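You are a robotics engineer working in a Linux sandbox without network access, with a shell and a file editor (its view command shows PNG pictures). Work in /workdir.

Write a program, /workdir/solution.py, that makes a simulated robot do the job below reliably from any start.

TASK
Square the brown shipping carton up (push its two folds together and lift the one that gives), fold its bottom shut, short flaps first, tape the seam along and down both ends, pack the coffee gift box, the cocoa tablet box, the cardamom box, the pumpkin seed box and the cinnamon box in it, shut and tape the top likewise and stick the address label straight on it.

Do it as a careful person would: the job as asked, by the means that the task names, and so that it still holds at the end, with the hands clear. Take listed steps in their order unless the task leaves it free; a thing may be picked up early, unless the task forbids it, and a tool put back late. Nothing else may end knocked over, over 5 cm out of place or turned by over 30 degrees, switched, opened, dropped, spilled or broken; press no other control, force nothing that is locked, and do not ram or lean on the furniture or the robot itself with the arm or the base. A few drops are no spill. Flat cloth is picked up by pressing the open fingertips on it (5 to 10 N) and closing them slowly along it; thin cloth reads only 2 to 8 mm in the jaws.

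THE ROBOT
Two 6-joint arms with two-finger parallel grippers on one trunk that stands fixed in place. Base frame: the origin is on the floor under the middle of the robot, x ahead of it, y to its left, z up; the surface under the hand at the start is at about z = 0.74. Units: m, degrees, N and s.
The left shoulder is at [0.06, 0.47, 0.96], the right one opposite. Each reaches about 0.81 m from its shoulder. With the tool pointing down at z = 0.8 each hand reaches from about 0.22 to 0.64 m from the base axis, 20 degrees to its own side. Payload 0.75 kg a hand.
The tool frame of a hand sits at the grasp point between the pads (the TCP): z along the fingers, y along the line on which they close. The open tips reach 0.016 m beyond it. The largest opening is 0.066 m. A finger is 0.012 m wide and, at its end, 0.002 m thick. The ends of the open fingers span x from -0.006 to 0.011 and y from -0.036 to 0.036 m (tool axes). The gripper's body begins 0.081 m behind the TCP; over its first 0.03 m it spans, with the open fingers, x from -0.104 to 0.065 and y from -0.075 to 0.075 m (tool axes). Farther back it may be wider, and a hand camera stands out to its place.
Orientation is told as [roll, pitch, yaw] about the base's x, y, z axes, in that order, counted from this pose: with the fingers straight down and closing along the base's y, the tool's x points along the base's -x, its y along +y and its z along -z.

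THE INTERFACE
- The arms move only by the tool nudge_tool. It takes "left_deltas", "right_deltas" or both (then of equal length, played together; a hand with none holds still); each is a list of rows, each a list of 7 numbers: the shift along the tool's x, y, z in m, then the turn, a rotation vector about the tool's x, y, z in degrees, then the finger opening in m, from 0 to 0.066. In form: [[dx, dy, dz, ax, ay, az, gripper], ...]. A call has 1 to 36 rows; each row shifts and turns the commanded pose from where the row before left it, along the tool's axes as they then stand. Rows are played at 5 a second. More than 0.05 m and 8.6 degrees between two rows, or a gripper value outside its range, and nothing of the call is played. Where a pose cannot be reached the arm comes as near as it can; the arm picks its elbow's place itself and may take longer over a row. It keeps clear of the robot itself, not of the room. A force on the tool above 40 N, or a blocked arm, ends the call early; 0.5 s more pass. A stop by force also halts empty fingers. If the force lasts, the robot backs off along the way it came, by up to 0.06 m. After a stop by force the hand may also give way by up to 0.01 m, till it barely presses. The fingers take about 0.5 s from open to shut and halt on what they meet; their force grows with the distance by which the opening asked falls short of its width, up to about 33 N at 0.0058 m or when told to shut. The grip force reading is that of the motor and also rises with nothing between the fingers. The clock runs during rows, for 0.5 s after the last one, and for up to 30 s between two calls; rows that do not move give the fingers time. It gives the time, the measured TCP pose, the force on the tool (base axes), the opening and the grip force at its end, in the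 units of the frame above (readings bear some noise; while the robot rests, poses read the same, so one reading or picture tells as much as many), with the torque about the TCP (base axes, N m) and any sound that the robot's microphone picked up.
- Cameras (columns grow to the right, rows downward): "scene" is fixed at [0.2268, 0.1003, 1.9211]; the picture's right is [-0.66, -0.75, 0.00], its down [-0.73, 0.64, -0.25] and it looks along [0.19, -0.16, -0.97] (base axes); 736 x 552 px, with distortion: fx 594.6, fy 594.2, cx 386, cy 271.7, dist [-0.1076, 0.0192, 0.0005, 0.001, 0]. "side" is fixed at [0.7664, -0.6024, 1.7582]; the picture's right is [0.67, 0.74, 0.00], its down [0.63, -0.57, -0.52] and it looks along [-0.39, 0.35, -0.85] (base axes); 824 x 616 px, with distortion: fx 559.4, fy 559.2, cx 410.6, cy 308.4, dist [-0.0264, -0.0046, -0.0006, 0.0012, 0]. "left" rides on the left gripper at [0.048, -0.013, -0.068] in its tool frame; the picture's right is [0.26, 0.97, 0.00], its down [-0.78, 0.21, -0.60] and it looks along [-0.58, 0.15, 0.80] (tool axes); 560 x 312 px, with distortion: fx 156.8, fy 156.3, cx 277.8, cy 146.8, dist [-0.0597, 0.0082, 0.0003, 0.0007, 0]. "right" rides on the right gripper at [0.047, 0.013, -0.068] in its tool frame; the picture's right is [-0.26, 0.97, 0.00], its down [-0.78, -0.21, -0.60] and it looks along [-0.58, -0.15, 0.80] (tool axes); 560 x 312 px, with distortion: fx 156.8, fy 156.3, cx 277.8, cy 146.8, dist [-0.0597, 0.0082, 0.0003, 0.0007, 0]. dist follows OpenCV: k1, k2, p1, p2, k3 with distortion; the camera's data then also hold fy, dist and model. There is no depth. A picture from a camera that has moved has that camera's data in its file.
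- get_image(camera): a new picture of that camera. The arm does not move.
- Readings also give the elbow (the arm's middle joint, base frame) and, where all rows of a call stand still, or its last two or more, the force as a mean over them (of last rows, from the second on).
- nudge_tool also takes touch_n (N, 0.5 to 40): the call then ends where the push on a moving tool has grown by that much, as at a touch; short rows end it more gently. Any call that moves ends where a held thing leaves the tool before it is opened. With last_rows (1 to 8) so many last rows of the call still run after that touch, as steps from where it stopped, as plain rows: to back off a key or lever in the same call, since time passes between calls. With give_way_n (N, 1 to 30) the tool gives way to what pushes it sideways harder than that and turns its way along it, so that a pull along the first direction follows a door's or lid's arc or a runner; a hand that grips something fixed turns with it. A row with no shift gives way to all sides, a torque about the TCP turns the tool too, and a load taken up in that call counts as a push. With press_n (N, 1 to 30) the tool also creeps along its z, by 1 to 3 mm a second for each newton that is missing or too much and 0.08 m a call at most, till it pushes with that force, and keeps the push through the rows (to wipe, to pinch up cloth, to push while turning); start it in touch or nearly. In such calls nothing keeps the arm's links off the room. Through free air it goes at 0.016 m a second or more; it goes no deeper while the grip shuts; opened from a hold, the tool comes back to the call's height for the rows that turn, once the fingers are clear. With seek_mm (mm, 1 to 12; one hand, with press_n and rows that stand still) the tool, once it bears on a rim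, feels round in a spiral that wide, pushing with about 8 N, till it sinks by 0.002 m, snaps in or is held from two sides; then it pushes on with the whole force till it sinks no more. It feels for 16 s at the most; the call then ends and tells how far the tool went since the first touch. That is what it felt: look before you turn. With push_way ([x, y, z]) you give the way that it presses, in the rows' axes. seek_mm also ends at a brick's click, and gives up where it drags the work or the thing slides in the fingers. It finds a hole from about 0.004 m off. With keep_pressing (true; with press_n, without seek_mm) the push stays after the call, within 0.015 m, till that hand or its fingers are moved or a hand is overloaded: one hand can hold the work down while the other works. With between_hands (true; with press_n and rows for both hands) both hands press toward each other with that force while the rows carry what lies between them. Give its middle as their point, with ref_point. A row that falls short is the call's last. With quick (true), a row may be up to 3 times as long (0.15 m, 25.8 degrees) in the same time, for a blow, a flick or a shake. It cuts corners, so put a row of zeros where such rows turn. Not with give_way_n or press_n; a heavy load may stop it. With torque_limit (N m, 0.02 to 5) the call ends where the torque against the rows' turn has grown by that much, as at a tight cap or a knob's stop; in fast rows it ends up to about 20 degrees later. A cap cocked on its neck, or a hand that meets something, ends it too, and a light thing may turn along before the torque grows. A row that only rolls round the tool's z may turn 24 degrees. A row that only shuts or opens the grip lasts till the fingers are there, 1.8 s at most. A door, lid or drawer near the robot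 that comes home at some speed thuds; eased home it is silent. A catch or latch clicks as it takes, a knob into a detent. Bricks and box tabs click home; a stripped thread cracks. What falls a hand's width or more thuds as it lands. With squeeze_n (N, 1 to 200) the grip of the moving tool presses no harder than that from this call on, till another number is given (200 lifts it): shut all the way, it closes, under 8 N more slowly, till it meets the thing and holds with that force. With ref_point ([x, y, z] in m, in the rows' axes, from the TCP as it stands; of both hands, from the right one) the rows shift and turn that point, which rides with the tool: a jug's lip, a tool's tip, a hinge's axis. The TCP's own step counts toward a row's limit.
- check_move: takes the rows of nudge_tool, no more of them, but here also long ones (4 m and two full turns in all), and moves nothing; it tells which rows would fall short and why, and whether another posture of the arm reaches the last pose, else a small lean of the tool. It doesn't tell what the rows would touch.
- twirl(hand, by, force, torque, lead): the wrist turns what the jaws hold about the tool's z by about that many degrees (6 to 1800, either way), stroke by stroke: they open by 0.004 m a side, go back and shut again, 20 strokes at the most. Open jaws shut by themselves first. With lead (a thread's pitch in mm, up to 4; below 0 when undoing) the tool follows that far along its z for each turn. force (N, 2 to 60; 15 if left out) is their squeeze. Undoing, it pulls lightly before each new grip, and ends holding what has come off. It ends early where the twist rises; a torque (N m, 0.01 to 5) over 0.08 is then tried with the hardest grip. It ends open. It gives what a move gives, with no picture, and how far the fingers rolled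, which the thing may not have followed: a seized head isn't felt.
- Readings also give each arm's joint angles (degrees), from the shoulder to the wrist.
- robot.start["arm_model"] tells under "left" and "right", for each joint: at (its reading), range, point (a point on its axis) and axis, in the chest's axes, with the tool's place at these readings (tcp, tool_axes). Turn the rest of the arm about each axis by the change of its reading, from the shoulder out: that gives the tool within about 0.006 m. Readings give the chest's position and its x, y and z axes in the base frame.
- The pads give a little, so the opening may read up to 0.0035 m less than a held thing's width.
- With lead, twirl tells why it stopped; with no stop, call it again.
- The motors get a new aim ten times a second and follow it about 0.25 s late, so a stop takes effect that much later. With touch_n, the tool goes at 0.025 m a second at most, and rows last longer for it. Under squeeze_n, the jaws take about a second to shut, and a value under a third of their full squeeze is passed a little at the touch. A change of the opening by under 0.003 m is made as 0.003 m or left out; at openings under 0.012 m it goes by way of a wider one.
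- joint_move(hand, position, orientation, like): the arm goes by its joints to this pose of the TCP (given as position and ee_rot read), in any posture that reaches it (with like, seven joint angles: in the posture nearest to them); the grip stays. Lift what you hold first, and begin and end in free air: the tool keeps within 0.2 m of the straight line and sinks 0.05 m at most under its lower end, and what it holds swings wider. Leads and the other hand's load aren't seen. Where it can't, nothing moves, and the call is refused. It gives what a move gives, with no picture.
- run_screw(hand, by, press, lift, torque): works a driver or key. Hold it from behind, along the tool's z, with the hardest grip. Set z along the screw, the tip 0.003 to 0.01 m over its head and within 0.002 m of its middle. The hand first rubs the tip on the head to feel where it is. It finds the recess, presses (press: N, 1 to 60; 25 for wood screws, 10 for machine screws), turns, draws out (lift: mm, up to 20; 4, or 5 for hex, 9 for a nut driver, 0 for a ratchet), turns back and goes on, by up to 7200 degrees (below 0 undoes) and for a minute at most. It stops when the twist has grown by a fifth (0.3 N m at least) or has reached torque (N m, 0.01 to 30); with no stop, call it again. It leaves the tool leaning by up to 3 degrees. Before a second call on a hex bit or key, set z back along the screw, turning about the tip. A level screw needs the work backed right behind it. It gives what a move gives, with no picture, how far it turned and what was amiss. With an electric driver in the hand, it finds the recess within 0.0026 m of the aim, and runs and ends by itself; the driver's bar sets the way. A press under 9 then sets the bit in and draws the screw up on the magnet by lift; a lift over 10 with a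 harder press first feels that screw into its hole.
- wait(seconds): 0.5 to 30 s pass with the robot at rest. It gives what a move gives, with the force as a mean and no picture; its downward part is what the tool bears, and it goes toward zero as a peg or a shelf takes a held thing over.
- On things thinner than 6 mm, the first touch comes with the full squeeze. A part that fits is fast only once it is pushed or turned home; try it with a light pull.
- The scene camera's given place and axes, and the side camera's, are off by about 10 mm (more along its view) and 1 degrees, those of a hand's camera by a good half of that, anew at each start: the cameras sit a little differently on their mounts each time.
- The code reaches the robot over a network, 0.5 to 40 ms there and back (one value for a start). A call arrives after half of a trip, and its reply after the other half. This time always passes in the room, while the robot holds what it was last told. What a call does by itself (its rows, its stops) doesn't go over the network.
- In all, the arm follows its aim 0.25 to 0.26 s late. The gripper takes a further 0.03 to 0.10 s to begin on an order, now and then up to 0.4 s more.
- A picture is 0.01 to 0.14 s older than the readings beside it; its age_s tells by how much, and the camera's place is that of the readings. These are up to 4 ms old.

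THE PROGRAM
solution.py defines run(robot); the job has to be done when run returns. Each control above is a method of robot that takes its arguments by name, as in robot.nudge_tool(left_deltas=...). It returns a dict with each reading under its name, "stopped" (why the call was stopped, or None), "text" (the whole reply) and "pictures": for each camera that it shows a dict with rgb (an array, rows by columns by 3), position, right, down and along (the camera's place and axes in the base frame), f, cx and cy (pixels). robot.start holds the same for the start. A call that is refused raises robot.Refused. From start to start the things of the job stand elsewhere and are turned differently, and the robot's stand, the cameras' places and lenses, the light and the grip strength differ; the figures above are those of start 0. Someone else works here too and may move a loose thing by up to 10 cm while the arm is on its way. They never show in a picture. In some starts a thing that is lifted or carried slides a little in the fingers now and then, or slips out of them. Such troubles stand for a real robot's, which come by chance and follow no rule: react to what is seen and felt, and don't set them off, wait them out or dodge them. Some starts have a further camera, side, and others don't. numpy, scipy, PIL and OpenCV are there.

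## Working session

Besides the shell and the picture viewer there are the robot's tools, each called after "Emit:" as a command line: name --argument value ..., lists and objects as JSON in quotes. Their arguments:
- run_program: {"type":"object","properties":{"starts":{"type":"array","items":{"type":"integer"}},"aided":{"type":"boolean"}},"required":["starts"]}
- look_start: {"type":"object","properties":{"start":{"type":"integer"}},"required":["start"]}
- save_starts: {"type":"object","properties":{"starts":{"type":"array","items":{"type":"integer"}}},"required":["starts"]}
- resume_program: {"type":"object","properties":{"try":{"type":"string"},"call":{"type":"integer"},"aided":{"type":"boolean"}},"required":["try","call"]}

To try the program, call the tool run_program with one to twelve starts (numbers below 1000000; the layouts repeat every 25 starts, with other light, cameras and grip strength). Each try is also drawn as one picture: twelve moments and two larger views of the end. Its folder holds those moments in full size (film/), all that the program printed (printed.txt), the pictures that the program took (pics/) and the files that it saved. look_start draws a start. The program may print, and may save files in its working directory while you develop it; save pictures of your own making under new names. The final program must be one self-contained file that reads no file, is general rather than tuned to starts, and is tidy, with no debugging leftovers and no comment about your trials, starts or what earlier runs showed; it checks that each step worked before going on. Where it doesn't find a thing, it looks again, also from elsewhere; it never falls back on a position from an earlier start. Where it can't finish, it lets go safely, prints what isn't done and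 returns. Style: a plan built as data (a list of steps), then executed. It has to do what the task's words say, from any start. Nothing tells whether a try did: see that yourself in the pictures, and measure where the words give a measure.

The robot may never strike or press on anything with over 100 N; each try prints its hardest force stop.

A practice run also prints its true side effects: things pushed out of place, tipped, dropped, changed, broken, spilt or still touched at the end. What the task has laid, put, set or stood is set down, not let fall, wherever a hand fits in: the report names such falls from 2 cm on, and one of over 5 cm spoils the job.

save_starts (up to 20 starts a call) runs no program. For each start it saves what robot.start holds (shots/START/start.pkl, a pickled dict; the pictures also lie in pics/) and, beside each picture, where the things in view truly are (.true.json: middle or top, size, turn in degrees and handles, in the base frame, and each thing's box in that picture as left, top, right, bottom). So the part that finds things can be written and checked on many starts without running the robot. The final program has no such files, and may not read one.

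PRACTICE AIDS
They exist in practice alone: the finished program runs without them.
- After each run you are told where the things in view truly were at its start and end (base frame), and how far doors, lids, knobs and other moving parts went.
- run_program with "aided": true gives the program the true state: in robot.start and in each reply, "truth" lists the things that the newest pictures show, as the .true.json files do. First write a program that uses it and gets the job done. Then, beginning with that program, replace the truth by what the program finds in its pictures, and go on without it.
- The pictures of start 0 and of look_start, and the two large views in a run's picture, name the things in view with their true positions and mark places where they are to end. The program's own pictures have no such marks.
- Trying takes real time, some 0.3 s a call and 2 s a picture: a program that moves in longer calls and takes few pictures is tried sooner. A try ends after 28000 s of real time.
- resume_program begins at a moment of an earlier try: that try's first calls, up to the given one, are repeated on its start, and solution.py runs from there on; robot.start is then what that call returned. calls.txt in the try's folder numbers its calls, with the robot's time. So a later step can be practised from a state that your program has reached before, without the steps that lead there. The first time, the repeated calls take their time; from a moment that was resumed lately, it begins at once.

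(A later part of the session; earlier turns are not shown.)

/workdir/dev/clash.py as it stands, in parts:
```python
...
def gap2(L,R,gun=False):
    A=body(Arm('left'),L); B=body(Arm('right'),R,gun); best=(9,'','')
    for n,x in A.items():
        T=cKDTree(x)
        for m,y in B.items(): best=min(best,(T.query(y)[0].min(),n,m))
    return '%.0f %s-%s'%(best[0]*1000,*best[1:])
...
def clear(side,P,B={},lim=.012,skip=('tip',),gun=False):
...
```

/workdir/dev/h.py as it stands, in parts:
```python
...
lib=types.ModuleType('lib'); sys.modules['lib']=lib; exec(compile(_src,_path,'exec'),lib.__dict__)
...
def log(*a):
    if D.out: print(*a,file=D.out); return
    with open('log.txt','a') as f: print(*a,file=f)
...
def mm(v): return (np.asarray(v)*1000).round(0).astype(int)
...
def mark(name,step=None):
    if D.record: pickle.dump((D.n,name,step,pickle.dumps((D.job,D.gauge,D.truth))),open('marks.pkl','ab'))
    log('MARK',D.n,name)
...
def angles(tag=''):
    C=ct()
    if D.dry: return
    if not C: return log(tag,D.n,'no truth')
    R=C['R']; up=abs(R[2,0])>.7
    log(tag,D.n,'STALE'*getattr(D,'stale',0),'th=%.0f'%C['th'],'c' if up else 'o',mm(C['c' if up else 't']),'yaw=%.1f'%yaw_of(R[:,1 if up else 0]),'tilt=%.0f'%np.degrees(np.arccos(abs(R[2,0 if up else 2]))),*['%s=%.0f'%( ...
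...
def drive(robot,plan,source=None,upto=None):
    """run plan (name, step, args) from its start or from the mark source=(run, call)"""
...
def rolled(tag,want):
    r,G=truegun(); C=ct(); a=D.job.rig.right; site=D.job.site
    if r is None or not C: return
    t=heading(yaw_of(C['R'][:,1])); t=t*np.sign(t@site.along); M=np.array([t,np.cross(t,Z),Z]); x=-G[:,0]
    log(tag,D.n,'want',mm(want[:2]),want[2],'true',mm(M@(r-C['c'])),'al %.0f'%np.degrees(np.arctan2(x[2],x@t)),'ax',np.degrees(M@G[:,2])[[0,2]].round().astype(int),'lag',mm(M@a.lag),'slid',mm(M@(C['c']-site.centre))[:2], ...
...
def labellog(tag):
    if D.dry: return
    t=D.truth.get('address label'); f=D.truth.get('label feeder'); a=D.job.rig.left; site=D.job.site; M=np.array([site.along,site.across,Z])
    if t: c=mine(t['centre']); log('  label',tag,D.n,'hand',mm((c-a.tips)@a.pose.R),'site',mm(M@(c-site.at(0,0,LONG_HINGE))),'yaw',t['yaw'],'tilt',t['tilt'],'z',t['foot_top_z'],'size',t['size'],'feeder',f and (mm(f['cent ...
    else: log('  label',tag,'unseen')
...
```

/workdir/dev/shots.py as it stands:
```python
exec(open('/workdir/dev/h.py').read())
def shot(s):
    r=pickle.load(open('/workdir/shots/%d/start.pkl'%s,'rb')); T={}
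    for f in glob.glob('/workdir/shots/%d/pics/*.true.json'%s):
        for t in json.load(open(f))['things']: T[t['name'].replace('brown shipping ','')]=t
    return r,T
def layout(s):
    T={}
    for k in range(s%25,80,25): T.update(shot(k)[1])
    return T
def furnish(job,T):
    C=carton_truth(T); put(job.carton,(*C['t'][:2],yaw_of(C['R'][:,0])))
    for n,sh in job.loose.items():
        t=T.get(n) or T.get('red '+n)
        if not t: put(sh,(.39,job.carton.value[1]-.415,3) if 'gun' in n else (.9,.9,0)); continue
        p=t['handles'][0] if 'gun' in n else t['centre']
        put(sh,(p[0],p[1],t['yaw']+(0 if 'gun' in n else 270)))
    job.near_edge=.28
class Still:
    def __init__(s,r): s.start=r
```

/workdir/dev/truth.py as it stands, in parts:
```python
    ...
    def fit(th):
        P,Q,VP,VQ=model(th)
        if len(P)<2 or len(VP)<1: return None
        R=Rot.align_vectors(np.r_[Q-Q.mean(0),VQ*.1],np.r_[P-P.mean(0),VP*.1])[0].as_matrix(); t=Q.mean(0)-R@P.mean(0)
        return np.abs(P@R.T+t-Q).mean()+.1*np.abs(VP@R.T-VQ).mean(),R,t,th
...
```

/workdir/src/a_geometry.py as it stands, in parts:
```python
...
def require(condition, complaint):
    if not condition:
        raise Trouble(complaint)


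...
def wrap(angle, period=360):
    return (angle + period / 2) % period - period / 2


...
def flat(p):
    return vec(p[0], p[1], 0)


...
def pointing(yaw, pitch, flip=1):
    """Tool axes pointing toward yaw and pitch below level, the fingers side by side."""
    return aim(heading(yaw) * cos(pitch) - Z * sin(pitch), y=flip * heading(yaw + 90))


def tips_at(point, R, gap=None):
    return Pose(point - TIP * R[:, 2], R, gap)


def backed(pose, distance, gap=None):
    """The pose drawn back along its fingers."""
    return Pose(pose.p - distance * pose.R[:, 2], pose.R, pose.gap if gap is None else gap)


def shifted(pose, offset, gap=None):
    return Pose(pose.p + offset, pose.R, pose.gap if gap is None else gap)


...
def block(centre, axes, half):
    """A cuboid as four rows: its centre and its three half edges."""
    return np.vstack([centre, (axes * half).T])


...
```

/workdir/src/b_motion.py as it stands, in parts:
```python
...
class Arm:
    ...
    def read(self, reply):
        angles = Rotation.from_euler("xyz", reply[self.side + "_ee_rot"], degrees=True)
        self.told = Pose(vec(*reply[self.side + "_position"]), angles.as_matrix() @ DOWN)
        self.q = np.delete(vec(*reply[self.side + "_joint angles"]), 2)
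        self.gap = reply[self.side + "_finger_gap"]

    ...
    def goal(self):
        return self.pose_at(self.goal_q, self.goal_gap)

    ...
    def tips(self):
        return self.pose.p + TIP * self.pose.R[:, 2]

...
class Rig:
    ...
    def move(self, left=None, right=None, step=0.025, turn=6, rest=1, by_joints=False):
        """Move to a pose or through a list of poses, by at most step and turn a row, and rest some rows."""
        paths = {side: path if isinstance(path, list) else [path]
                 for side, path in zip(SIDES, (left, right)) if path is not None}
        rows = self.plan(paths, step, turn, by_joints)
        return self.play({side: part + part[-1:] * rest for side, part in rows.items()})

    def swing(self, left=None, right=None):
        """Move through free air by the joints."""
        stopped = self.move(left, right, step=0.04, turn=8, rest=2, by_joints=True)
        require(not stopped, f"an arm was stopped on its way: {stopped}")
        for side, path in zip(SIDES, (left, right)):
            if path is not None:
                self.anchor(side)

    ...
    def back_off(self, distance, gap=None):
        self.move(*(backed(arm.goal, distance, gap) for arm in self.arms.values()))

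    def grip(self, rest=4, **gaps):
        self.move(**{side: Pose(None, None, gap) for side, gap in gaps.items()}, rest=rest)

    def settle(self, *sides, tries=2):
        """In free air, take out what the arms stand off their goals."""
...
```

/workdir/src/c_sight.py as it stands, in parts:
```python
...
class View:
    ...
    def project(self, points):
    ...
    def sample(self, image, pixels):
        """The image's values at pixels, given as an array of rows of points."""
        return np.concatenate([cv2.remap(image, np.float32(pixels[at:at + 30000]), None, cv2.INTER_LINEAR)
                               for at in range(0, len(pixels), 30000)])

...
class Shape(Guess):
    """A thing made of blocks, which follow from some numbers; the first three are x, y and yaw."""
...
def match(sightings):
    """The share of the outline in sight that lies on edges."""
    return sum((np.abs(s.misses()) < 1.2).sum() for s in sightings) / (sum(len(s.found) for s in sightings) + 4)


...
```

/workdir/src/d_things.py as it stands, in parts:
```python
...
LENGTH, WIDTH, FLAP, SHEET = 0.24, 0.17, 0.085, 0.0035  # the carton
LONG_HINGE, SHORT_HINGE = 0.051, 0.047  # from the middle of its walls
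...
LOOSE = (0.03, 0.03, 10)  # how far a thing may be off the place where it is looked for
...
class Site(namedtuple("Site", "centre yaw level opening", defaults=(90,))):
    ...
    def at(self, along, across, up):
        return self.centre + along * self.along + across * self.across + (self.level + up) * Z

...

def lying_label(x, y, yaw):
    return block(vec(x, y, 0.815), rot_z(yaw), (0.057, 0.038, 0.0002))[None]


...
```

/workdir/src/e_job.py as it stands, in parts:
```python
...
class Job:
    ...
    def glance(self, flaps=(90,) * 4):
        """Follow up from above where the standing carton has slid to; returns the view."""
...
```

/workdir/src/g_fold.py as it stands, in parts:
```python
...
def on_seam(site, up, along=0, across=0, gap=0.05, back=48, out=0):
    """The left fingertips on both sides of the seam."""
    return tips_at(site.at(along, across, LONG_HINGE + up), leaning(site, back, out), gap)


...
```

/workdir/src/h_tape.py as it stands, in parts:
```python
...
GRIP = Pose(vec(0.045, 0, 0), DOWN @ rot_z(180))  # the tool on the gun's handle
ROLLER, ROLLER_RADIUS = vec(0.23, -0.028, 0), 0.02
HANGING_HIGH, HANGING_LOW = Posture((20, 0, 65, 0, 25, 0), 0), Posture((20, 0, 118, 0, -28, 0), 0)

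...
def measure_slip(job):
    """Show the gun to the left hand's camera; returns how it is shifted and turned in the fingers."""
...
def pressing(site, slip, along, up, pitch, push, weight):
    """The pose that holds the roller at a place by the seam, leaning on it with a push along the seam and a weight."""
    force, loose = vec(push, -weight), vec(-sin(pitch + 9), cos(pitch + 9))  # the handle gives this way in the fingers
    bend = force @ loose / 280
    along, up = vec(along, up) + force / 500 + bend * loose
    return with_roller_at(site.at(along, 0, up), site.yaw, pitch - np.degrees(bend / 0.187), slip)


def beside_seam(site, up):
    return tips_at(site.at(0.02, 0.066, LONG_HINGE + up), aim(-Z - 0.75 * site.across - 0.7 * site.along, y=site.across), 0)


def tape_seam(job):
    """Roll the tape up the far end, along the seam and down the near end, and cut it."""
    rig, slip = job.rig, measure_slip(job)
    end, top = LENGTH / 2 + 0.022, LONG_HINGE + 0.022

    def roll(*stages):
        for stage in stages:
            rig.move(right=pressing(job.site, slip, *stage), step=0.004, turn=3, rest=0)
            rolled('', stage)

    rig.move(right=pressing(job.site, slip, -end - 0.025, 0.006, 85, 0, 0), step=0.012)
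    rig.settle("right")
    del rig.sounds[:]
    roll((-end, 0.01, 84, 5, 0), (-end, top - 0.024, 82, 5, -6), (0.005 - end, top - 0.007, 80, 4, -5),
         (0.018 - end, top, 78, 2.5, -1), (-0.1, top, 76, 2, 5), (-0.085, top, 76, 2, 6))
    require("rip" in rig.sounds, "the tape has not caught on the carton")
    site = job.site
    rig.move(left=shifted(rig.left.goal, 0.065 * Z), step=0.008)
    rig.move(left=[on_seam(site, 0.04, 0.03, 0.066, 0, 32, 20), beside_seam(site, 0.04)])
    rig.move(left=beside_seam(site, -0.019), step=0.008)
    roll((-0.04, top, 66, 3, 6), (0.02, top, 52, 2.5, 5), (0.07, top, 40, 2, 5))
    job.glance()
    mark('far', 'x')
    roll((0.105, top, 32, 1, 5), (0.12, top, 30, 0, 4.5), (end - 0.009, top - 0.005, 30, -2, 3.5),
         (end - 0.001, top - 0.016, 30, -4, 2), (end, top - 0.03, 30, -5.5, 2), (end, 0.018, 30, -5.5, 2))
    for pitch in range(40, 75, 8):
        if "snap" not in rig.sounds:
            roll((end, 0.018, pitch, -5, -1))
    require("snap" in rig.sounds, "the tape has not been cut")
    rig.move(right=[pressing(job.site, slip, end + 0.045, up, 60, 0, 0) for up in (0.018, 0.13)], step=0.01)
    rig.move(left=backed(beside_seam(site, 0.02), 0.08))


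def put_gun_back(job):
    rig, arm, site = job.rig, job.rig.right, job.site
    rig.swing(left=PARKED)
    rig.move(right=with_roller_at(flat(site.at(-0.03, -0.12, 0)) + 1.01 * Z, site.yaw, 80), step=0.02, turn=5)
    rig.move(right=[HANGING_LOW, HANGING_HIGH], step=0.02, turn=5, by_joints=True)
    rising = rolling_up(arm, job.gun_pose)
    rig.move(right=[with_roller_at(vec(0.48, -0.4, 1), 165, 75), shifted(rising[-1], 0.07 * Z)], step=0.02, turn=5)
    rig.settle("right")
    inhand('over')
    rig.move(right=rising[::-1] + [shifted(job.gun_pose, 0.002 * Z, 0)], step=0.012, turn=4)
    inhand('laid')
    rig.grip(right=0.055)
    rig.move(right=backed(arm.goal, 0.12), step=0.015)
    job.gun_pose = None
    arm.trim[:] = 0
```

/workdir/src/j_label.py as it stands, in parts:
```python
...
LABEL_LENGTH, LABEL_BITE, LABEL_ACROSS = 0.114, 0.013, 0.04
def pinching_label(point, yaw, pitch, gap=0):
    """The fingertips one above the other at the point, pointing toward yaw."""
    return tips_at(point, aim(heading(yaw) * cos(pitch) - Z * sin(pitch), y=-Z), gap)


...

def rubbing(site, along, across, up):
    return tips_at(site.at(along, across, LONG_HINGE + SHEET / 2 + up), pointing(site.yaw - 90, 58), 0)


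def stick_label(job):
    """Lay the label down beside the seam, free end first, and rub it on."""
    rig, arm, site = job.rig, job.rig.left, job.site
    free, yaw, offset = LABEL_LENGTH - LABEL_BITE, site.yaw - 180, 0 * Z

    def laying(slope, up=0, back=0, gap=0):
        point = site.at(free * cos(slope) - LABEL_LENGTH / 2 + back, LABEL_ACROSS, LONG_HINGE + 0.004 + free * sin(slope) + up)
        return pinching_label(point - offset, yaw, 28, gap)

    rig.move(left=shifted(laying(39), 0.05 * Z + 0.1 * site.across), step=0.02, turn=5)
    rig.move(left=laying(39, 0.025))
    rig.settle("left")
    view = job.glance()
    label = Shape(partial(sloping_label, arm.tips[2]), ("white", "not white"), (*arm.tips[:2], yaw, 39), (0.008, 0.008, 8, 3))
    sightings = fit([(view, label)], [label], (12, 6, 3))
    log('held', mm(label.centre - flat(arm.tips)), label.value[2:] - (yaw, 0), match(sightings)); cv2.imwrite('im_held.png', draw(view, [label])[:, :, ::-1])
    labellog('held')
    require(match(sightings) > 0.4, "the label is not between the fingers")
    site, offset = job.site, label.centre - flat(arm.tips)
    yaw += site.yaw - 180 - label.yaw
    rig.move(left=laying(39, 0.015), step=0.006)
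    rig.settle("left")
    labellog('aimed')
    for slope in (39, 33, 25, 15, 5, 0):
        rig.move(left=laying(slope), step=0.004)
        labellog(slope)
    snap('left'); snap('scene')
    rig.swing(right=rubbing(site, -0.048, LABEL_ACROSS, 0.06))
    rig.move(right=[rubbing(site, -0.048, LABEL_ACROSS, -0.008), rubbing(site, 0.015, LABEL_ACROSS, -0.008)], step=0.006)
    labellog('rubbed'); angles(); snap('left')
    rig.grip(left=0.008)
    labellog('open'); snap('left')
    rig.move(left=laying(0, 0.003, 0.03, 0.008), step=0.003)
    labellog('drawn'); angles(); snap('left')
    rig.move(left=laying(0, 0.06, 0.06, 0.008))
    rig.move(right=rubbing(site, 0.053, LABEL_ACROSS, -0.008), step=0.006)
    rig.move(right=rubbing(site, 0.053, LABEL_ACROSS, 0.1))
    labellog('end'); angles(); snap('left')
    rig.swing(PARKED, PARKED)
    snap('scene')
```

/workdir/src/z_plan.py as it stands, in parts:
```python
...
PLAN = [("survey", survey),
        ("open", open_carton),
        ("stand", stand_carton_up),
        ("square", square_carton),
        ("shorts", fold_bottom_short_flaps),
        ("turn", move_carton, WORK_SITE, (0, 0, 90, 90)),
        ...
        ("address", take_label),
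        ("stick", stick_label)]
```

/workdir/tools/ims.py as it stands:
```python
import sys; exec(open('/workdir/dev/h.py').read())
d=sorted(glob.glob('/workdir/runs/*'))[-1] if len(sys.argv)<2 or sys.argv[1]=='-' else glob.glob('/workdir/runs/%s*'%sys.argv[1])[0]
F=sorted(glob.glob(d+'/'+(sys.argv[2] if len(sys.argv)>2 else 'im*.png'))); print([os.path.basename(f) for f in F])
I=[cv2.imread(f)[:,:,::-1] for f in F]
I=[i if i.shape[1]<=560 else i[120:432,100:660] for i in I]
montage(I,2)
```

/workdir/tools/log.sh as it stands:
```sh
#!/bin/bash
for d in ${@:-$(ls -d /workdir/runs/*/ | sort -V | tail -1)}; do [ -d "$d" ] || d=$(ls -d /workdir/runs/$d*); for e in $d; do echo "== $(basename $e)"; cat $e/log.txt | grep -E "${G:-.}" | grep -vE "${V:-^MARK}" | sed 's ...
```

Emit:
run_program --starts '[4]' --aided true

```text
start 4: the program ran to its end; ended at 37 s after 25 calls; force stops 0; side effects: none; picture: runs/082_start4/film.png
truly, at the start (base frame, m): coffee gift box middle [0.336, 0.305, 0.76], turned -80.0 degrees; brown shipping carton inside top [0.326, 0.098, 0.828], turned -66.0 degrees; cocoa tablet box middle [0.325, 0.413, 0.758], turned -176.0 degrees; cardamom box middle [0.34, 0.523, 0.755], turned 69.0 degrees; pumpkin seed box middle [0.53, -0.422, 0.756], turned -112.0 degrees; cinnamon box middle [0.395, -0.424, 0.754], turned -87.0 degrees; address label middle [0.6, 0.354, 0.815], turned -110.0 degrees; brown shipping carton left top flap middle [0.435, 0.185, 0.749], turned to 0.0 degrees (shut 90.0, open 0.0); brown shipping carton left wall middle [0.353, 0.148, 0.749], turned to 2.0 degrees (shut 90.0, open 0.0); brown shipping carton front top flap middle [0.453, 0.154, 0.742], turned to 0.0 degrees (shut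 90.0, open 0.0); brown shipping carton left bottom flap middle [0.271, 0.112, 0.749], turned to 0.0 degrees (shut 90.0, open 0.0); brown shipping carton back bottom flap middle [0.35, -0.077, 0.752], turned to 0.0 degrees (shut 90.0, open 0.0); brown shipping carton right bottom flap middle [0.367, -0.108, 0.745], turned to -0.0 degrees (shut 90.0, open 0.0); brown shipping carton front bottom flap middle [0.281, 0.078, 0.742], turned to 0.0 degrees (shut 90.0, open 0.0); brown shipping carton back wall middle [0.436, -0.039, 0.752], turned to 178.0 degrees (shut 90.0, open 0.0); label feeder middle [0.624, 0.345, 0.777], turned -110.0 degrees
truly, at the end (base frame, m): coffee gift box middle [0.336, 0.305, 0.76], turned -80.0 degrees; brown shipping carton inside top [0.326, 0.098, 0.828], turned -66.0 degrees; cocoa tablet box middle [0.325, 0.413, 0.758], turned -176.0 degrees; cardamom box middle [0.34, 0.523, 0.755], turned 69.0 degrees; pumpkin seed box middle [0.53, -0.422, 0.756], turned -112.0 degrees; cinnamon box middle [0.395, -0.424, 0.754], turned -87.0 degrees; address label middle [0.6, 0.354, 0.815], turned -110.0 degrees; brown shipping carton left top flap middle [0.435, 0.185, 0.749], turned to 0.0 degrees (shut 90.0, open 0.0); brown shipping carton front top flap middle [0.453, 0.154, 0.742], turned to 0.0 degrees (shut 90.0, open 0.0); brown shipping carton left wall middle [0.353, 0.148, 0.749], turned to 2.0 degrees (shut 90.0, open 0.0); label feeder middle [0.624, 0.345, 0.777], turned -110.0 degrees
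truly, parts that move: brown shipping carton left top flap turns from 90 (shut) to 0 (open) degrees: 0 at the start, 0 to 0 on the way, 0 at the end; brown shipping carton left wall turns from 90 (shut) to 0 (open) degrees: 2 at the start, 2 to 2 on the way, 2 at the end; brown shipping carton front top flap turns from 90 (shut) to 0 (open) degrees: 0 at the start, 0 to 0 on the way, 0 at the end; brown shipping carton left bottom flap turns from 90 (shut) to 0 (open) degrees: 0 at the start, 0 to 0 on the way, 0 at the end; brown shipping carton back bottom flap turns from 90 (shut) to 0 (open) degrees: 0 at the start, 0 to 0 on the way, 0 at the end; brown shipping carton right bottom flap turns from 90 (shut) to 0 (open) degrees: -0 at the start, -0 to -0 on the way, -0 at the end; brown shipping carton front bottom flap turns from 90 (shut) to 0 (open) degrees: 0 at the start, 0 to 0 on the way, 0 at the end; brown shipping carton back wall turns from 90 (shut) to 0 (open) degrees: 178 at the start, 178 to 178 on the way, 178 at the end
```

Emit:
resume_program --try "077_start4" --call 360 --aided true

```text
start 4: the program ran to its end; ended at 881 s after 21 calls; force stops 0; side effects: enc gun is still touched; picture: runs/083_start4/film.png
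truly, at the start (base frame, m): coffee gift box middle [0.336, 0.305, 0.76], turned -80.0 degrees; brown shipping carton inside top [0.326, 0.098, 0.828], turned -66.0 degrees; cocoa tablet box middle [0.325, 0.413, 0.758], turned -176.0 degrees; cardamom box middle [0.34, 0.523, 0.755], turned 69.0 degrees; pumpkin seed box middle [0.53, -0.422, 0.756], turned -112.0 degrees; cinnamon box middle [0.395, -0.424, 0.754], turned -87.0 degrees; address label middle [0.6, 0.354, 0.815], turned -110.0 degrees; brown shipping carton left top flap middle [0.435, 0.185, 0.749], turned to 0.0 degrees (shut 90.0, open 0.0); brown shipping carton left wall middle [0.353, 0.148, 0.749], turned to 2.0 degrees (shut 90.0, open 0.0); brown shipping carton front top flap middle [0.453, 0.154, 0.742], turned to 0.0 degrees (shut 90.0, open 0.0); brown shipping carton left bottom flap middle [0.271, 0.112, 0.749], turned to 0.0 degrees (shut 90.0, open 0.0); brown shipping carton back bottom flap middle [0.35, -0.077, 0.752], turned to 0.0 degrees (shut 90.0, open 0.0); brown shipping carton right bottom flap middle [0.367, -0.108, 0.745], turned to -0.0 degrees (shut 90.0, open 0.0); brown shipping carton front bottom flap middle [0.281, 0.078, 0.742], turned to 0.0 degrees (shut 90.0, open 0.0); brown shipping carton back wall middle [0.436, -0.039, 0.752], turned to 178.0 degrees (shut 90.0, open 0.0); label feeder middle [0.624, 0.345, 0.777], turned -110.0 degrees
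truly, at the end (base frame, m): brown shipping carton middle [0.367, -0.121, 0.792], turned 157.0 degrees; cardamom box middle [0.384, 0.009, 0.762], turned 67.0 degrees; address label middle [0.6, 0.354, 0.815], turned -110.0 degrees; red tape gun middle [0.365, -0.241, 1.155], turned -26.0 degrees; brown shipping carton right wall middle [0.293, 0.006, 0.792], turned to 91.9 degrees (shut 90.0, open 0.0); brown shipping carton right top flap middle [0.332, -0.012, 0.839], turned to 90.0 degrees (shut 90.0, open 0.0); brown shipping carton back top flap middle [0.425, -0.003, 0.843], turned to 90.3 degrees (shut 90.0, open 0.0); brown shipping carton back wall middle [0.442, 0.036, 0.792], turned to 88.1 degrees (shut 90.0, open 0.0); brown shipping carton front top flap middle [0.385, -0.081, 0.843], turned to 90.2 degrees (shut 90.0, open 0.0); brown shipping carton left top flap middle [0.477, -0.072, 0.839], turned to 90.0 degrees (shut 90.0, open 0.0); brown shipping carton left wall middle [0.517, -0.091, 0.792], turned to 91.9 degrees (shut 90.0, open 0.0); label feeder middle [0.624, 0.345, 0.777], turned -110.0 degrees
truly, parts that move: brown shipping carton left top flap turns from 90 (shut) to 0 (open) degrees: 0 at the start, 0 to 107.2 on the way, 90 at the end; brown shipping carton left wall turns from 90 (shut) to 0 (open) degrees: 2 at the start, 2 to 92 on the way, 91.9 at the end; brown shipping carton front top flap turns from 90 (shut) to 0 (open) degrees: 0 at the start, -6.4 to 90.3 on the way, 90.2 at the end; brown shipping carton left bottom flap turns from 90 (shut) to 0 (open) degrees: 0 at the start, 0 to 89.8 on the way, 89.7 at the end; brown shipping carton back bottom flap turns from 90 (shut) to 0 (open) degrees: 0 at the start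, 0 to 90 on the way, 90 at the end; brown shipping carton right bottom flap turns from 90 (shut) to 0 (open) degrees: -0 at the start, -0 to 89.8 on the way, 89.7 at the end; brown shipping carton front bottom flap turns from 90 (shut) to 0 (open) degrees: 0 at the start, 0 to 90 on the way, 90 at the end; brown shipping carton back wall turns from 90 (shut) to 0 (open) degrees: 178 at the start, 88 to 178 on the way, 88.1 at the end
```

```bash
cd /workdir; W=200 tools/log.sh 083; python tools/ims.py 083
```

```text
== 083_start4
 361 want [105 73] 32 true [112 6 72] al 34 ax [0 0] lag [-2 2 10] slid [-2 -1] 0.0 fl 90 90 rips 14
 362 want [120 73] 30 true [137 4 57] al 36 ax [0 1] lag [1 1 3] slid [-2 -1] 0.0 fl 90 90 rips 14
 363 want [133 68] 30 true [136 -2 56] al 33 ax [1 2] lag [-3 0 -2] slid [-2 -1] 0.0 fl 90 90 rips 14
 364 want [141 57] 30 true [137 -1 52] al 31 ax [1 2] lag [-2 0 -2] slid [-2 -1] 0.0 fl 90 90 rips 14
 365 want [142 43] 30 true [138 -1 42] al 30 ax [1 2] lag [2 0 0] slid [-2 -1] 0.0 fl 90 90 rips 15
 366 want [142 18] 30 true [137 0 17] al 30 ax [1 2] lag [2 0 0] slid [-2 -1] 0.0 fl 90 90 rips 15
 368 want [142 18] 30 true [137 0 17] al 31 ax [1 2] lag [4 1 0] slid [-2 -1] 0.0 fl 90 90 rips 15
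 369 want [142 18] 30 true [138 -1 16] al 30 ax [1 2] lag [7 0 -1] slid [-2 -1] 0.0 fl 90 90 rips 16
 370 want [142 18] 30 true [138 -1 16] al 30 ax [1 2] lag [9 0 0] slid [-2 -1] 0.0 fl 90 90 rips 16
 371 want [142 18] 30 true [138 -1 16] al 30 ax [1 2] lag [12 0 -1] slid [-2 -1] 0.0 fl 90 90 rips 16
 373 want [142 8] 30 true [137 -2 9] al 31 ax [1 1] lag [11 -1 3] slid [-2 -1] 0.0 fl 90 90 rips 16
SND 374 snap rip
 374 want [142 8] 40 true [137 -4 4] al 41 ax [1 3] lag [7 -1 -8] slid [-2 -1] 0.1 fl 90 90 rips 17
SND 375 snap
done 0s 381 th=92 c [408 -41 792] yaw=-23.0 bt=90 ft=90 lt=90 rt=90 lag [-1 -3 -3] [2 1 -1]
['im367__scene.png', 'im372__scene.png', 'im380__left.png', 'im381__scene.png']
```

View /workdir/tmp/m.png

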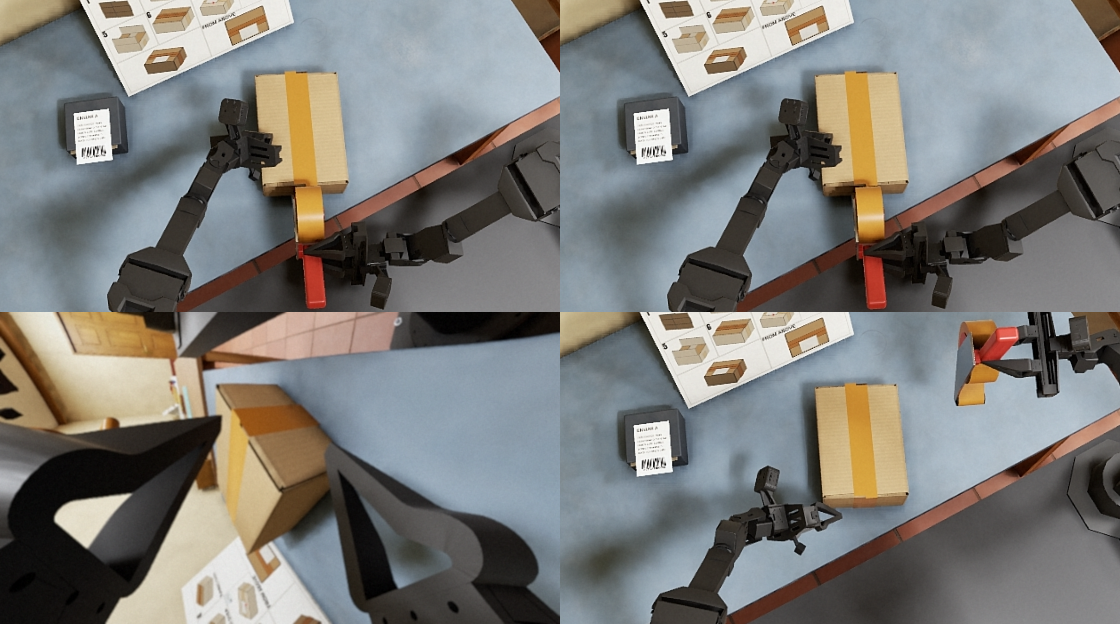

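```bash
cd /workdir; python - <<'E'
import re
s=open('src/h_tape.py').read()
a=s.index('def tape_seam'); b=s.index('def put_gun_back')
s=s[:a]+'''def tape_seam(job):
    """Roll the tape up the far end, along the seam and down the near end, and cut it."""
    rig, arm, slip = job.rig, job.rig.right, measure_slip(job)
    end, top = LENGTH / 2 + 0.022, LONG_HINGE + 0.022

    def roll(*stages):
        for stage in stages:
            rig.move(right=pressing(job.site, slip, *stage), step=0.004, turn=3, rest=0)
            rolled('', stage)

    def bear(outward, force, stage):
        """The tape sticks only under pressure: where the arm gives too little, the roller is not where it was taken to be."""
        for _ in range(3):
            roll(stage)
            lacking = force / STIFFNESS - arm.lag @ outward
            if lacking < 0.0025:
                return
            slip[:3] += min(lacking, 0.01) * outward @ arm.goal.R @ GRIP.R.T

    rig.move(right=pressing(job.site, slip, -end - 0.025, 0, 85, 0, 0), step=0.012)
    rig.settle("right")
    del rig.sounds[:]
    bear(-job.site.along, 5, (-end, 0.004, 84, 5, 0))
    roll((-end, top - 0.024, 82, 5, -6), (0.005 - end, top - 0.007, 80, 4, -5), (0.018 - end, top, 78, 2.5, -1), (-0.1, top, 76, 2, 5))
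    require(rig.sounds.count("rip") > 1, "the tape has not caught on the carton")
    bear(Z, 6, (-0.085, top, 76, 2, 6))
    site = job.site
    rig.move(left=shifted(rig.left.goal, 0.065 * Z), step=0.008)
    rig.move(left=[on_seam(site, 0.04, 0.03, 0.066, 0, 32, 20), beside_seam(site, 0.04)])
    rig.move(left=beside_seam(site, -0.019), step=0.008)
    roll((-0.04, top, 66, 3, 6), (0.02, top, 52, 2.5, 5), (0.07, top, 40, 2, 5))
    job.glance()
    mark('far', 'x')
    roll((0.105, top, 32, 1, 5), (0.12, top, 30, 0, 4.5), (end - 0.009, top - 0.005, 30, -2, 3.5), (end - 0.001, top - 0.016, 30, -4, 2))
    for up in (top - 0.033, 0.012):
        bear(job.site.along, 5.5, (end, up, 30, -5.5, 2))
    for pitch in range(32, 75, 8):
        if "snap" not in rig.sounds:
            roll((end, 0.018, pitch, -3, -1))
    require("snap" in rig.sounds, "the tape has not been cut")
    rig.move(right=[pressing(job.site, slip, end + 0.045, up, 60, 0, 0) for up in (0.018, 0.13)], step=0.01)
    rig.move(left=backed(beside_seam(site, 0.02), 0.08))


'''+s[b:]
s=s.replace("force / 500 + bend","force / STIFFNESS + bend")
s=s.replace("HANGING_HIGH, HANGING_LOW =","STIFFNESS = 500  # of the arm that holds the gun, in N/m\nHANGING_HIGH, HANGING_LOW =",1)
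s=s.replace('''    job.gun_pose = None
    arm.trim[:] = 0
''','''    job.gun_pose = None
    arm.trim[:] = 0
    rig.swing(right=PARKED)
    view = job.glance()
    log('taped', taped(view, job.site))
''')
s+='''

def taped(view, site):
    """The share of the seam that shows the tape, which is more orange than the card."""
    lanes = np.array([[site.at(along, across, LONG_HINGE) for across in (-0.01, 0.01, -0.055, 0.055)]
                      for along in np.arange(-0.11, 0.115, 0.01)])
    colours = view.sample(view.colours, view.project(lanes.reshape(-1, 3)).reshape(-1, 4, 2))
    orange = colours[..., 0] - colours[..., 1]
    log('   orange', orange.mean(0).round(2))
    return np.mean(orange[:, :2].min(1) > np.median(orange[:, 2:]) + 0.3)
'''
open('src/h_tape.py','w').write(s)

s=open('src/j_label.py').read()
a=s.index('def stick_label')
s=s[:a]+'''def stick_label(job):
    """Lay the label down beside the seam, free end first, and press it on before letting go."""
    rig, arm, site = job.rig, job.rig.left, job.site
    free, yaw, offset = LABEL_LENGTH - LABEL_BITE, site.yaw - 180, 0 * Z

    def laying(slope, up=0, back=0, gap=0):
        point = site.at(free * cos(slope) - LABEL_LENGTH / 2 + back, LABEL_ACROSS, LONG_HINGE + 0.004 + free * sin(slope) + up)
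        return pinching_label(point - offset, yaw, 28, gap)

    rig.move(left=shifted(laying(39), 0.05 * Z + 0.1 * site.across), step=0.02, turn=5)
    rig.move(left=laying(39, 0.025))
    rig.settle("left")
    view = job.glance()
    label = Shape(partial(sloping_label, arm.tips[2]), ("white", "not white"), (*arm.tips[:2], yaw, 39), (0.008, 0.008, 8, 3))
    sightings = fit([(view, label)], [label], (12, 6, 3))
    log('held', mm(label.centre - flat(arm.tips)), label.value[2:] - (yaw, 0), match(sightings))
    labellog('held')
    require(match(sightings) > 0.4, "the label is not between the fingers")
    site, offset = job.site, label.centre - flat(arm.tips)
    yaw += wrap(site.yaw - 180 - label.yaw)
    rig.move(left=laying(39, 0.015), step=0.006)
    rig.settle("left")
    rig.move(left=[laying(slope) for slope in (39, 33, 25, 15, 5, 0)], step=0.004)
    labellog('laid')
    rig.swing(right=rubbing(site, -0.022, LABEL_ACROSS, 0.06, 0.05))
    rig.move(right=rubbing(site, -0.022, LABEL_ACROSS, -0.01, 0.05), step=0.008)
    rig.grip(left=0.008)
    rig.move(left=laying(0, 0.003, 0.03, 0.008), step=0.003)
    labellog('drawn')
    rig.move(laying(0, 0.04, 0.06), rubbing(site, -0.022, LABEL_ACROSS, 0.04), step=0.012)


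def rub_label(job):
    """Rub the label on, lane by lane, while the left hand keeps the carton from sliding."""
    rig, site = job.rig, job.site
    holding = pinching_label(site.at(0.1, LABEL_ACROSS, LONG_HINGE - 0.014), site.yaw - 180, 42)
    rig.move(left=[shifted(holding, 0.05 * Z), holding], step=0.01)
    for across in LABEL_ACROSS + vec(0, -0.027, 0.027):
        rig.move(right=[rubbing(site, along, across, up) for along, up in ((-0.05, 0.025), (-0.05, -0.008), (0.056, -0.008), (0.05, 0.025))],
                 step=0.008)
        labellog('rubbed'); angles()
    rig.back_off(0.12)
    rig.swing(PARKED, PARKED)
    view, site = job.glance(), job.site
    label = Shape(partial(lying_label, z=site.level + LONG_HINGE + SHEET / 2), ("white", "not white"),
                  (*site.at(0, LABEL_ACROSS, 0)[:2], site.yaw), LOOSE)
    found = match(fit([(view, label)], [label], (14, 7, 3)))
    log('label', found, mm((label.centre - site.centre) @ np.c_[site.along, site.across]), wrap(label.yaw - site.yaw))
    require(found > FOUND and abs(wrap(label.yaw - site.yaw)) < 5, "the label does not lie straight on the carton")
'''
s=s.replace('''def rubbing(site, along, across, up):
    return tips_at(site.at(along, across, LONG_HINGE + SHEET / 2 + up), pointing(site.yaw - 90, 58), 0)''','''def rubbing(site, along, across, up, gap=0):
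    return tips_at(site.at(along, across, LONG_HINGE + SHEET / 2 + up), pointing(site.yaw - 90, 58), gap)''')
open('src/j_label.py','w').write(s)
s=open('src/d_things.py').read()
s=s.replace('''def lying_label(x, y, yaw):
    return block(vec(x, y, 0.815)''','''def lying_label(x, y, yaw, z=0.815):
    return block(vec(x, y, z)''')
open('src/d_things.py','w').write(s)
s=open('src/z_plan.py').read()
s=s.replace('("stick", stick_label)]','("stick", stick_label),\n        ("rub", rub_label)]')
open('src/z_plan.py','w').write(s)
E
cat > solution.py <<'E'
exec(open('/workdir/dev/h.py').read())
def run(robot):
    drive(robot,PLAN)
E
cat tools/dry2.py; cat dev/clash.py
```

```text
"""kinematic dry run of the PLAN over layouts: python tools/dry2.py FROMSTEP(report) starts..."""
import warnings; warnings.simplefilter('ignore')
exec(open('/workdir/dev/shots.py').read())
class Mock:
    class Refused(Exception): pass
    def __init__(s,start): s.start=start
    def out(s,**k):
        r=dict(s.start,stopped=None,text='',pictures={})
        for side,a in s.job.rig.arms.items():
            pts,R,_=a.ideal(a.goal_q); r[side+'_position']=list(a.shoulder+pts[2]); r[side+'_ee_rot']=list(Rotation.from_matrix(R@DOWN).as_euler('xyz',degrees=True))
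            r[side+'_joint angles']=list(np.insert(a.goal_q,2,0)); r[side+'_finger_gap']=a.goal_gap
        return r
    nudge_tool=joint_move=wait=out
D.record=False; D.dry=True; D.out=open(os.devnull,'w'); lib.require=lambda c,m:None
class NoView:
    guesses=[None]
Eyes.look=lambda s,c='scene':NoView(); lib.fit=lambda *a:[]; lib.match=lambda s:1; lib.search=lambda *a:1; lib.seen=lib.report=lib.inhand=lib.rolled=lib.forces=lambda *a:None
if os.path.exists('/workdir/dev/drypatch.py'): exec(open('/workdir/dev/drypatch.py').read())
ROWS=[]; _play=Rig.play
def play(s,rows):
    n=len(next(iter(rows.values()))); ln=([0]+[f.lineno for f in traceback.extract_stack() if f.filename==_path and f.name not in('move','swing','follow','play','grip','back_off','come_down_to','swing_one','move_one')])[-1]
    for i in range(n): ROWS.append((ln,{k:rows[k][i] if k in rows else (a.goal_q,a.goal_gap) for k,a in s.arms.items()},set(rows),getattr(D.job,'gun_pose',None)))
    return _play(s,rows)
Rig.play=play
_eased=Arm.eased; EAS=[]
def eased(s,P):
    Q=_eased(s,P); ln=([0]+[f.lineno for f in traceback.extract_stack() if f.filename==_path and f.name not in('move','swing','follow','plan','grip','back_off','come_down_to','swing_one','move_one')])[-1]
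    EAS.append((s.side[0],ln,norm(rotvec(P.R.T@Q.R)))); return Q
Arm.eased=eased
LINES=_src.splitlines()
def obst(job):
    O=dict(FIX)
    for n,B in ((n,job.obstacles([n])) for n in job.loose):
        for i,b in enumerate(B):
            h=np.linalg.norm(b[1:],axis=1); O[n[:5]+str(i)]=(b[0],(b[1:]/h[:,None]).T,h)
    return O
def check(job,name,O,W,s):
    arms=job.rig.arms
    def note(key,v,txt):
        if (name,key) not in W or v<W[name,key][0]: W[name,key]=(v,s,txt)
    for k,ln,a in EAS: note('%s%d ease'%(k,ln),-a,ln)
    for (ln,a,mv,_),(l2,b,_,_) in zip(ROWS,ROWS[1:]):
        for k in mv: note(k[0]+' speed',-np.abs(a[k][0]-b[k][0]).max(),l2); note('%s%d q5'%(k[0],ln),abs(a[k][0][4]) if 'swing' not in LINES[ln-1] and 'joints' not in LINES[ln-1] else 99,ln)
    for ln,row,moving,gun in ROWS[::2]:
        B={}
        for k,a in arms.items():
            q,gap=row[k]; P=a.pose_at(q,gap); B[k]=body(a,P,gun is not None and k=='right')
            if k not in moving: continue
            note(k[0]+' reach',-a.reach(P)*1000,ln); m=np.minimum(q-JOINT_MIN,JOINT_MAX-q); note(k[0]+' limit',m.min(),'%d q%d'%(ln,m.argmin()+1))
            for part,x in B[k].items():
                for m,b in O.items():
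                    if (m=='table' and part in('tip','finger','gun')) or np.linalg.norm(b[0]-P.p)>.45 and m not in FIX: continue
                    if part in('tip','finger','gun') and (m[:4] in name or m[:4]=='tape' and 'gun' in name): continue
                    note(k[0]+' obst',boxdist(x,b).min()*1000,'%d %s-%s'%(ln,part,m))
        L,R=(np.vstack(list(B[k].values())) for k in SIDES)
        if L[:,1].min()-R[:,1].max()<.06: note('hands',cKDTree(L).query(R,distance_upper_bound=.06)[0].min()*1000,ln)
LIM={'speed':-14,'q5':12,'ease':-10,'reach':-580,'limit':5,'obst':10,'hands':12}
if __name__=='__main__':
    names=sys.argv[1].split(','); W={}
    for s in map(int,sys.argv[2:] or range(25)):
        M=Mock(shot(s)[0]); D.job=M.job=job=Job(M); furnish(job,layout(s)); job.rig.swing(PARKED,PARKED)
        for name,step,*args in PLAN[1:]:
            del ROWS[:],EAS[:]; O=obst(job)
            try: step(job,*args)
            except Trouble as e: print(s,name,e,[f.lineno for f in traceback.extract_tb(e.__traceback__)][1:3]); break
            if name in names or names==['all']: check(job,name,O,W,s)
            if name==names[-1]: break
    for (name,key),(v,s,txt) in W.items():
        if v<LIM[key.split()[-1]]: print('%-8s %-8s %5.0f start %2d %s | %s'%(name,key,v,s,txt,LINES[int(str(txt).split()[0])-1].strip()[:70]))
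"""clearance checks (new library)"""
def boxpts(x0,x1,y0,y1,z0,z1,h=.012):
    a=[np.linspace(u,v,max(2,int((v-u)/h)+2)) for u,v in((x0,x1),(y0,y1),(z0,z1))]
    G=np.stack(np.meshgrid(*a,indexing='ij'),-1); m=np.ones(G.shape[:3],bool); m[1:-1,1:-1,1:-1]=0; return G[m]
def hand_parts(s,g):
    F=[]
    for z in np.arange(.016,-.082,-.008):
        w=min(.029,.006+(.016-z)*.33); o=min(.027,.002+(.016-z)*.4)
        F+=[(x,k*(g/2+y),z) for x in(-w,0,w) for y in(0,o) for k in(-1,1)]
    F=np.array(F)
    return dict(tip=F[F[:,2]>-.012],finger=F[F[:,2]<=-.012],rail=boxpts(-.025,.025,-.075,.075,-.107,-.081),motor=boxpts(-.045,.03,-.027,.027,-.225,-.1),
      d405=boxpts(-.113,-.04,-.023,.023,-.145,-.098),cam=boxpts(.03,.065,min(0,.03*s),max(0,.03*s),-.1,-.075))
def gunpts():
    a=np.radians(np.arange(0,360,15)); ring=lambda c,r:np.array([(c[0]+r*np.cos(t),c[1]+r*np.sin(t),z) for t in a for z in(-.028,0,.028)])
    P=np.vstack([boxpts(-.0625,.0625,-.015,.015,-.012,.012),ring((.124,.024),.054),ring((.23,-.028),.02),boxpts(.06,.24,-.04,0,-.028,.028)])
    return (P-vec(.045,0,0))@(DOWN@rot_z(180))
def body(arm,P,gun=False):
    D={n:P.p+X_@P.R.T for n,X_ in hand_parts(arm.sign,.066 if P.gap is None else P.gap).items()}
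    q=arm.joints_for(P)
    if q is not None:
        e,w,_=arm.links(q)[0]; u=unit(w-e); a=unit(np.cross(u,vec(.3,.5,.8))); b=np.cross(u,a)
        D['fore']=np.array([p+.035*(a*cos(t)+b*sin(t)) for p in np.linspace(e,w,16) for t in range(0,360,45)])
    if gun: D['gun']=P.p+gunpts()@P.R.T
    return D
def gap2(L,R,gun=False):
    A=body(Arm('left'),L); B=body(Arm('right'),R,gun); best=(9,'','')
    for n,x in A.items():
        T=cKDTree(x)
        for m,y in B.items(): best=min(best,(T.query(y)[0].min(),n,m))
    return '%.0f %s-%s'%(best[0]*1000,*best[1:])
def boxdist(X_,b):
    d=np.abs((X_-b[0])@b[1])-b[2]; return np.linalg.norm(np.maximum(d,0),axis=1)+np.minimum(d.max(1),0)
FIX={'table':(vec(.65,0,.70),np.eye(3),vec(.43,1,.04)),'plate':(vec(-.1,0,.80),np.eye(3),vec(.27,.7,.03))}
def panels(R,t,th,fl={}):
    d=vec(0,-cos(th),sin(th)); A=vec(0,-.12,.0015); B=vec(0,.12,.0015); P={}
    for n,c,e,h,hh in(('f',vec(0,0,.0015),Y,.12,.051),('b',vec(0,0,.0015)+.17*d,-Y,.12,.051),('r',A+.085*d,-d,.085,.047),('l',B+.085*d,d,.085,.047)):
        nin=np.cross(X,e); P[n]=(t+R@c,R@np.c_[X,e,nin],vec(hh,h,.002))
        for m,s in(('b',-1),('t',1)):
            a=fl.get(n+m,0); u=s*X*cos(a)+nin*sin(a)
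            P[n+m]=(t+R@(c+s*hh*X+.0425*u),R@np.c_[u,e,np.cross(u,e)],vec(.0425,h-.002,.002))
    return P
def clear(side,P,B={},lim=.012,skip=('tip',),gun=False):
    arm=Arm(side); q=arm.joints_for(P); out=[]
    if q is None: return ['UNREACH']
    if not within_limits(q,3): out.append('LIMIT%s'%q.round(0))
    for n,x in body(arm,P,gun).items():
        if n in skip: continue
        for m,b in {**B,**FIX}.items():
            d=boxdist(x,b).min()
            if d<lim: out.append('%s-%s:%.0f'%(n,m,d*1000))
    return out
```

```bash
cd /workdir; cat dev/drypatch.py 2>/dev/null; cat > dev/drypatch.py <<'E'
lib.taped=lambda *a:1
E
time python tools/dry2.py tape2,gunback2,address,stick,rub 4 11 24 5 13 21 2>&1 | tail -30
```

```text
tape2    l speed    -32 start 11 1343 | rig.move(left=[on_seam(site, 0.04, 0.03, 0.066, 0, 32, 20), beside_sea
tape2    r obst     -29 start 11 1322 rail-plate | rig.move(right=pressing(job.site, slip, *stage), step=0.004, turn=3, r
gunback2 r speed    -24 start  4 1365 | rig.move(right=[with_roller_at(vec(0.48, -0.4, 1), 165, 75), shifted(r
gunback2 r limit      1 start 13 1368 q6 | rig.move(right=rising[::-1] + [shifted(job.gun_pose, 0.002 * Z, 0)], s
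rub      hands        2 start 24 1606 | rig.move(right=[rubbing(site, along, across, up) for along, up in ((-0
real	0m40.499s
user	0m40.240s
sys	0m0.319s
```

```bash
cd /workdir; cat > dev/drypatch.py <<'E'
lib.taped=lambda *a:1
_pressing=lib.pressing; lib.pressing=lambda site,slip,*a:_pressing(site,np.zeros(6),*a)
E
cat > tmp/v.py <<'E'
exec(open('/workdir/dev/h.py').read())
site=WORK_SITE._replace(level=ON_BOTTOM)
for al,ac,pitch in ((.1,.04,42),(.105,.04,35),(.105,.06,35),(.105,.06,30),(.1,.06,30)):
    L=pinching_label(site.at(al, ac, LONG_HINGE - 0.004), site.yaw - 180, pitch)
    print(al,ac,pitch,[gap2(L,rubbing(site,.054,a,0)) for a in (.013,.04,.067)],clear('left',L))
for al,ac,back,out in ((.1,.04,55,10),(.1,.06,55,20),(.1,.06,60,20)):
    L=on_seam(site,-.004,al,ac,0,back,out)
    print(al,ac,back,[gap2(L,rubbing(site,.054,a,0)) for a in (.013,.04,.067)],clear('left',L))
E
python tmp/v.py;  python tools/dry2.py tape2 4 11 2>&1 | tail
```

```text
0.1 0.04 42 ['22 cam-rail', '10 rail-rail', '4 rail-rail'] []
0.105 0.04 35 ['37 cam-rail', '18 rail-rail', '12 rail-rail'] []
0.105 0.06 35 ['43 cam-rail', '32 rail-rail', '15 rail-rail'] []
0.105 0.06 30 ['51 cam-rail', '36 rail-rail', '23 rail-rail'] []
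0.1 0.06 30 ['47 cam-rail', '33 rail-rail', '18 rail-rail'] []
0.1 0.04 55 ['44 rail-rail', '38 tip-tip', '22 d405-rail'] []
0.1 0.06 55 ['55 d405-d405', '42 tip-tip', '37 tip-tip'] []
0.1 0.06 60 ['58 tip-tip', '43 tip-tip', '37 tip-tip'] []
tape2    l speed    -32 start 11 1343 | rig.move(left=[on_seam(site, 0.04, 0.03, 0.066, 0, 32, 20), beside_sea
tape2    r obst       9 start 11 1322 rail-plate | rig.move(right=pressing(job.site, slip, *stage), step=0.004, turn=3, r
```

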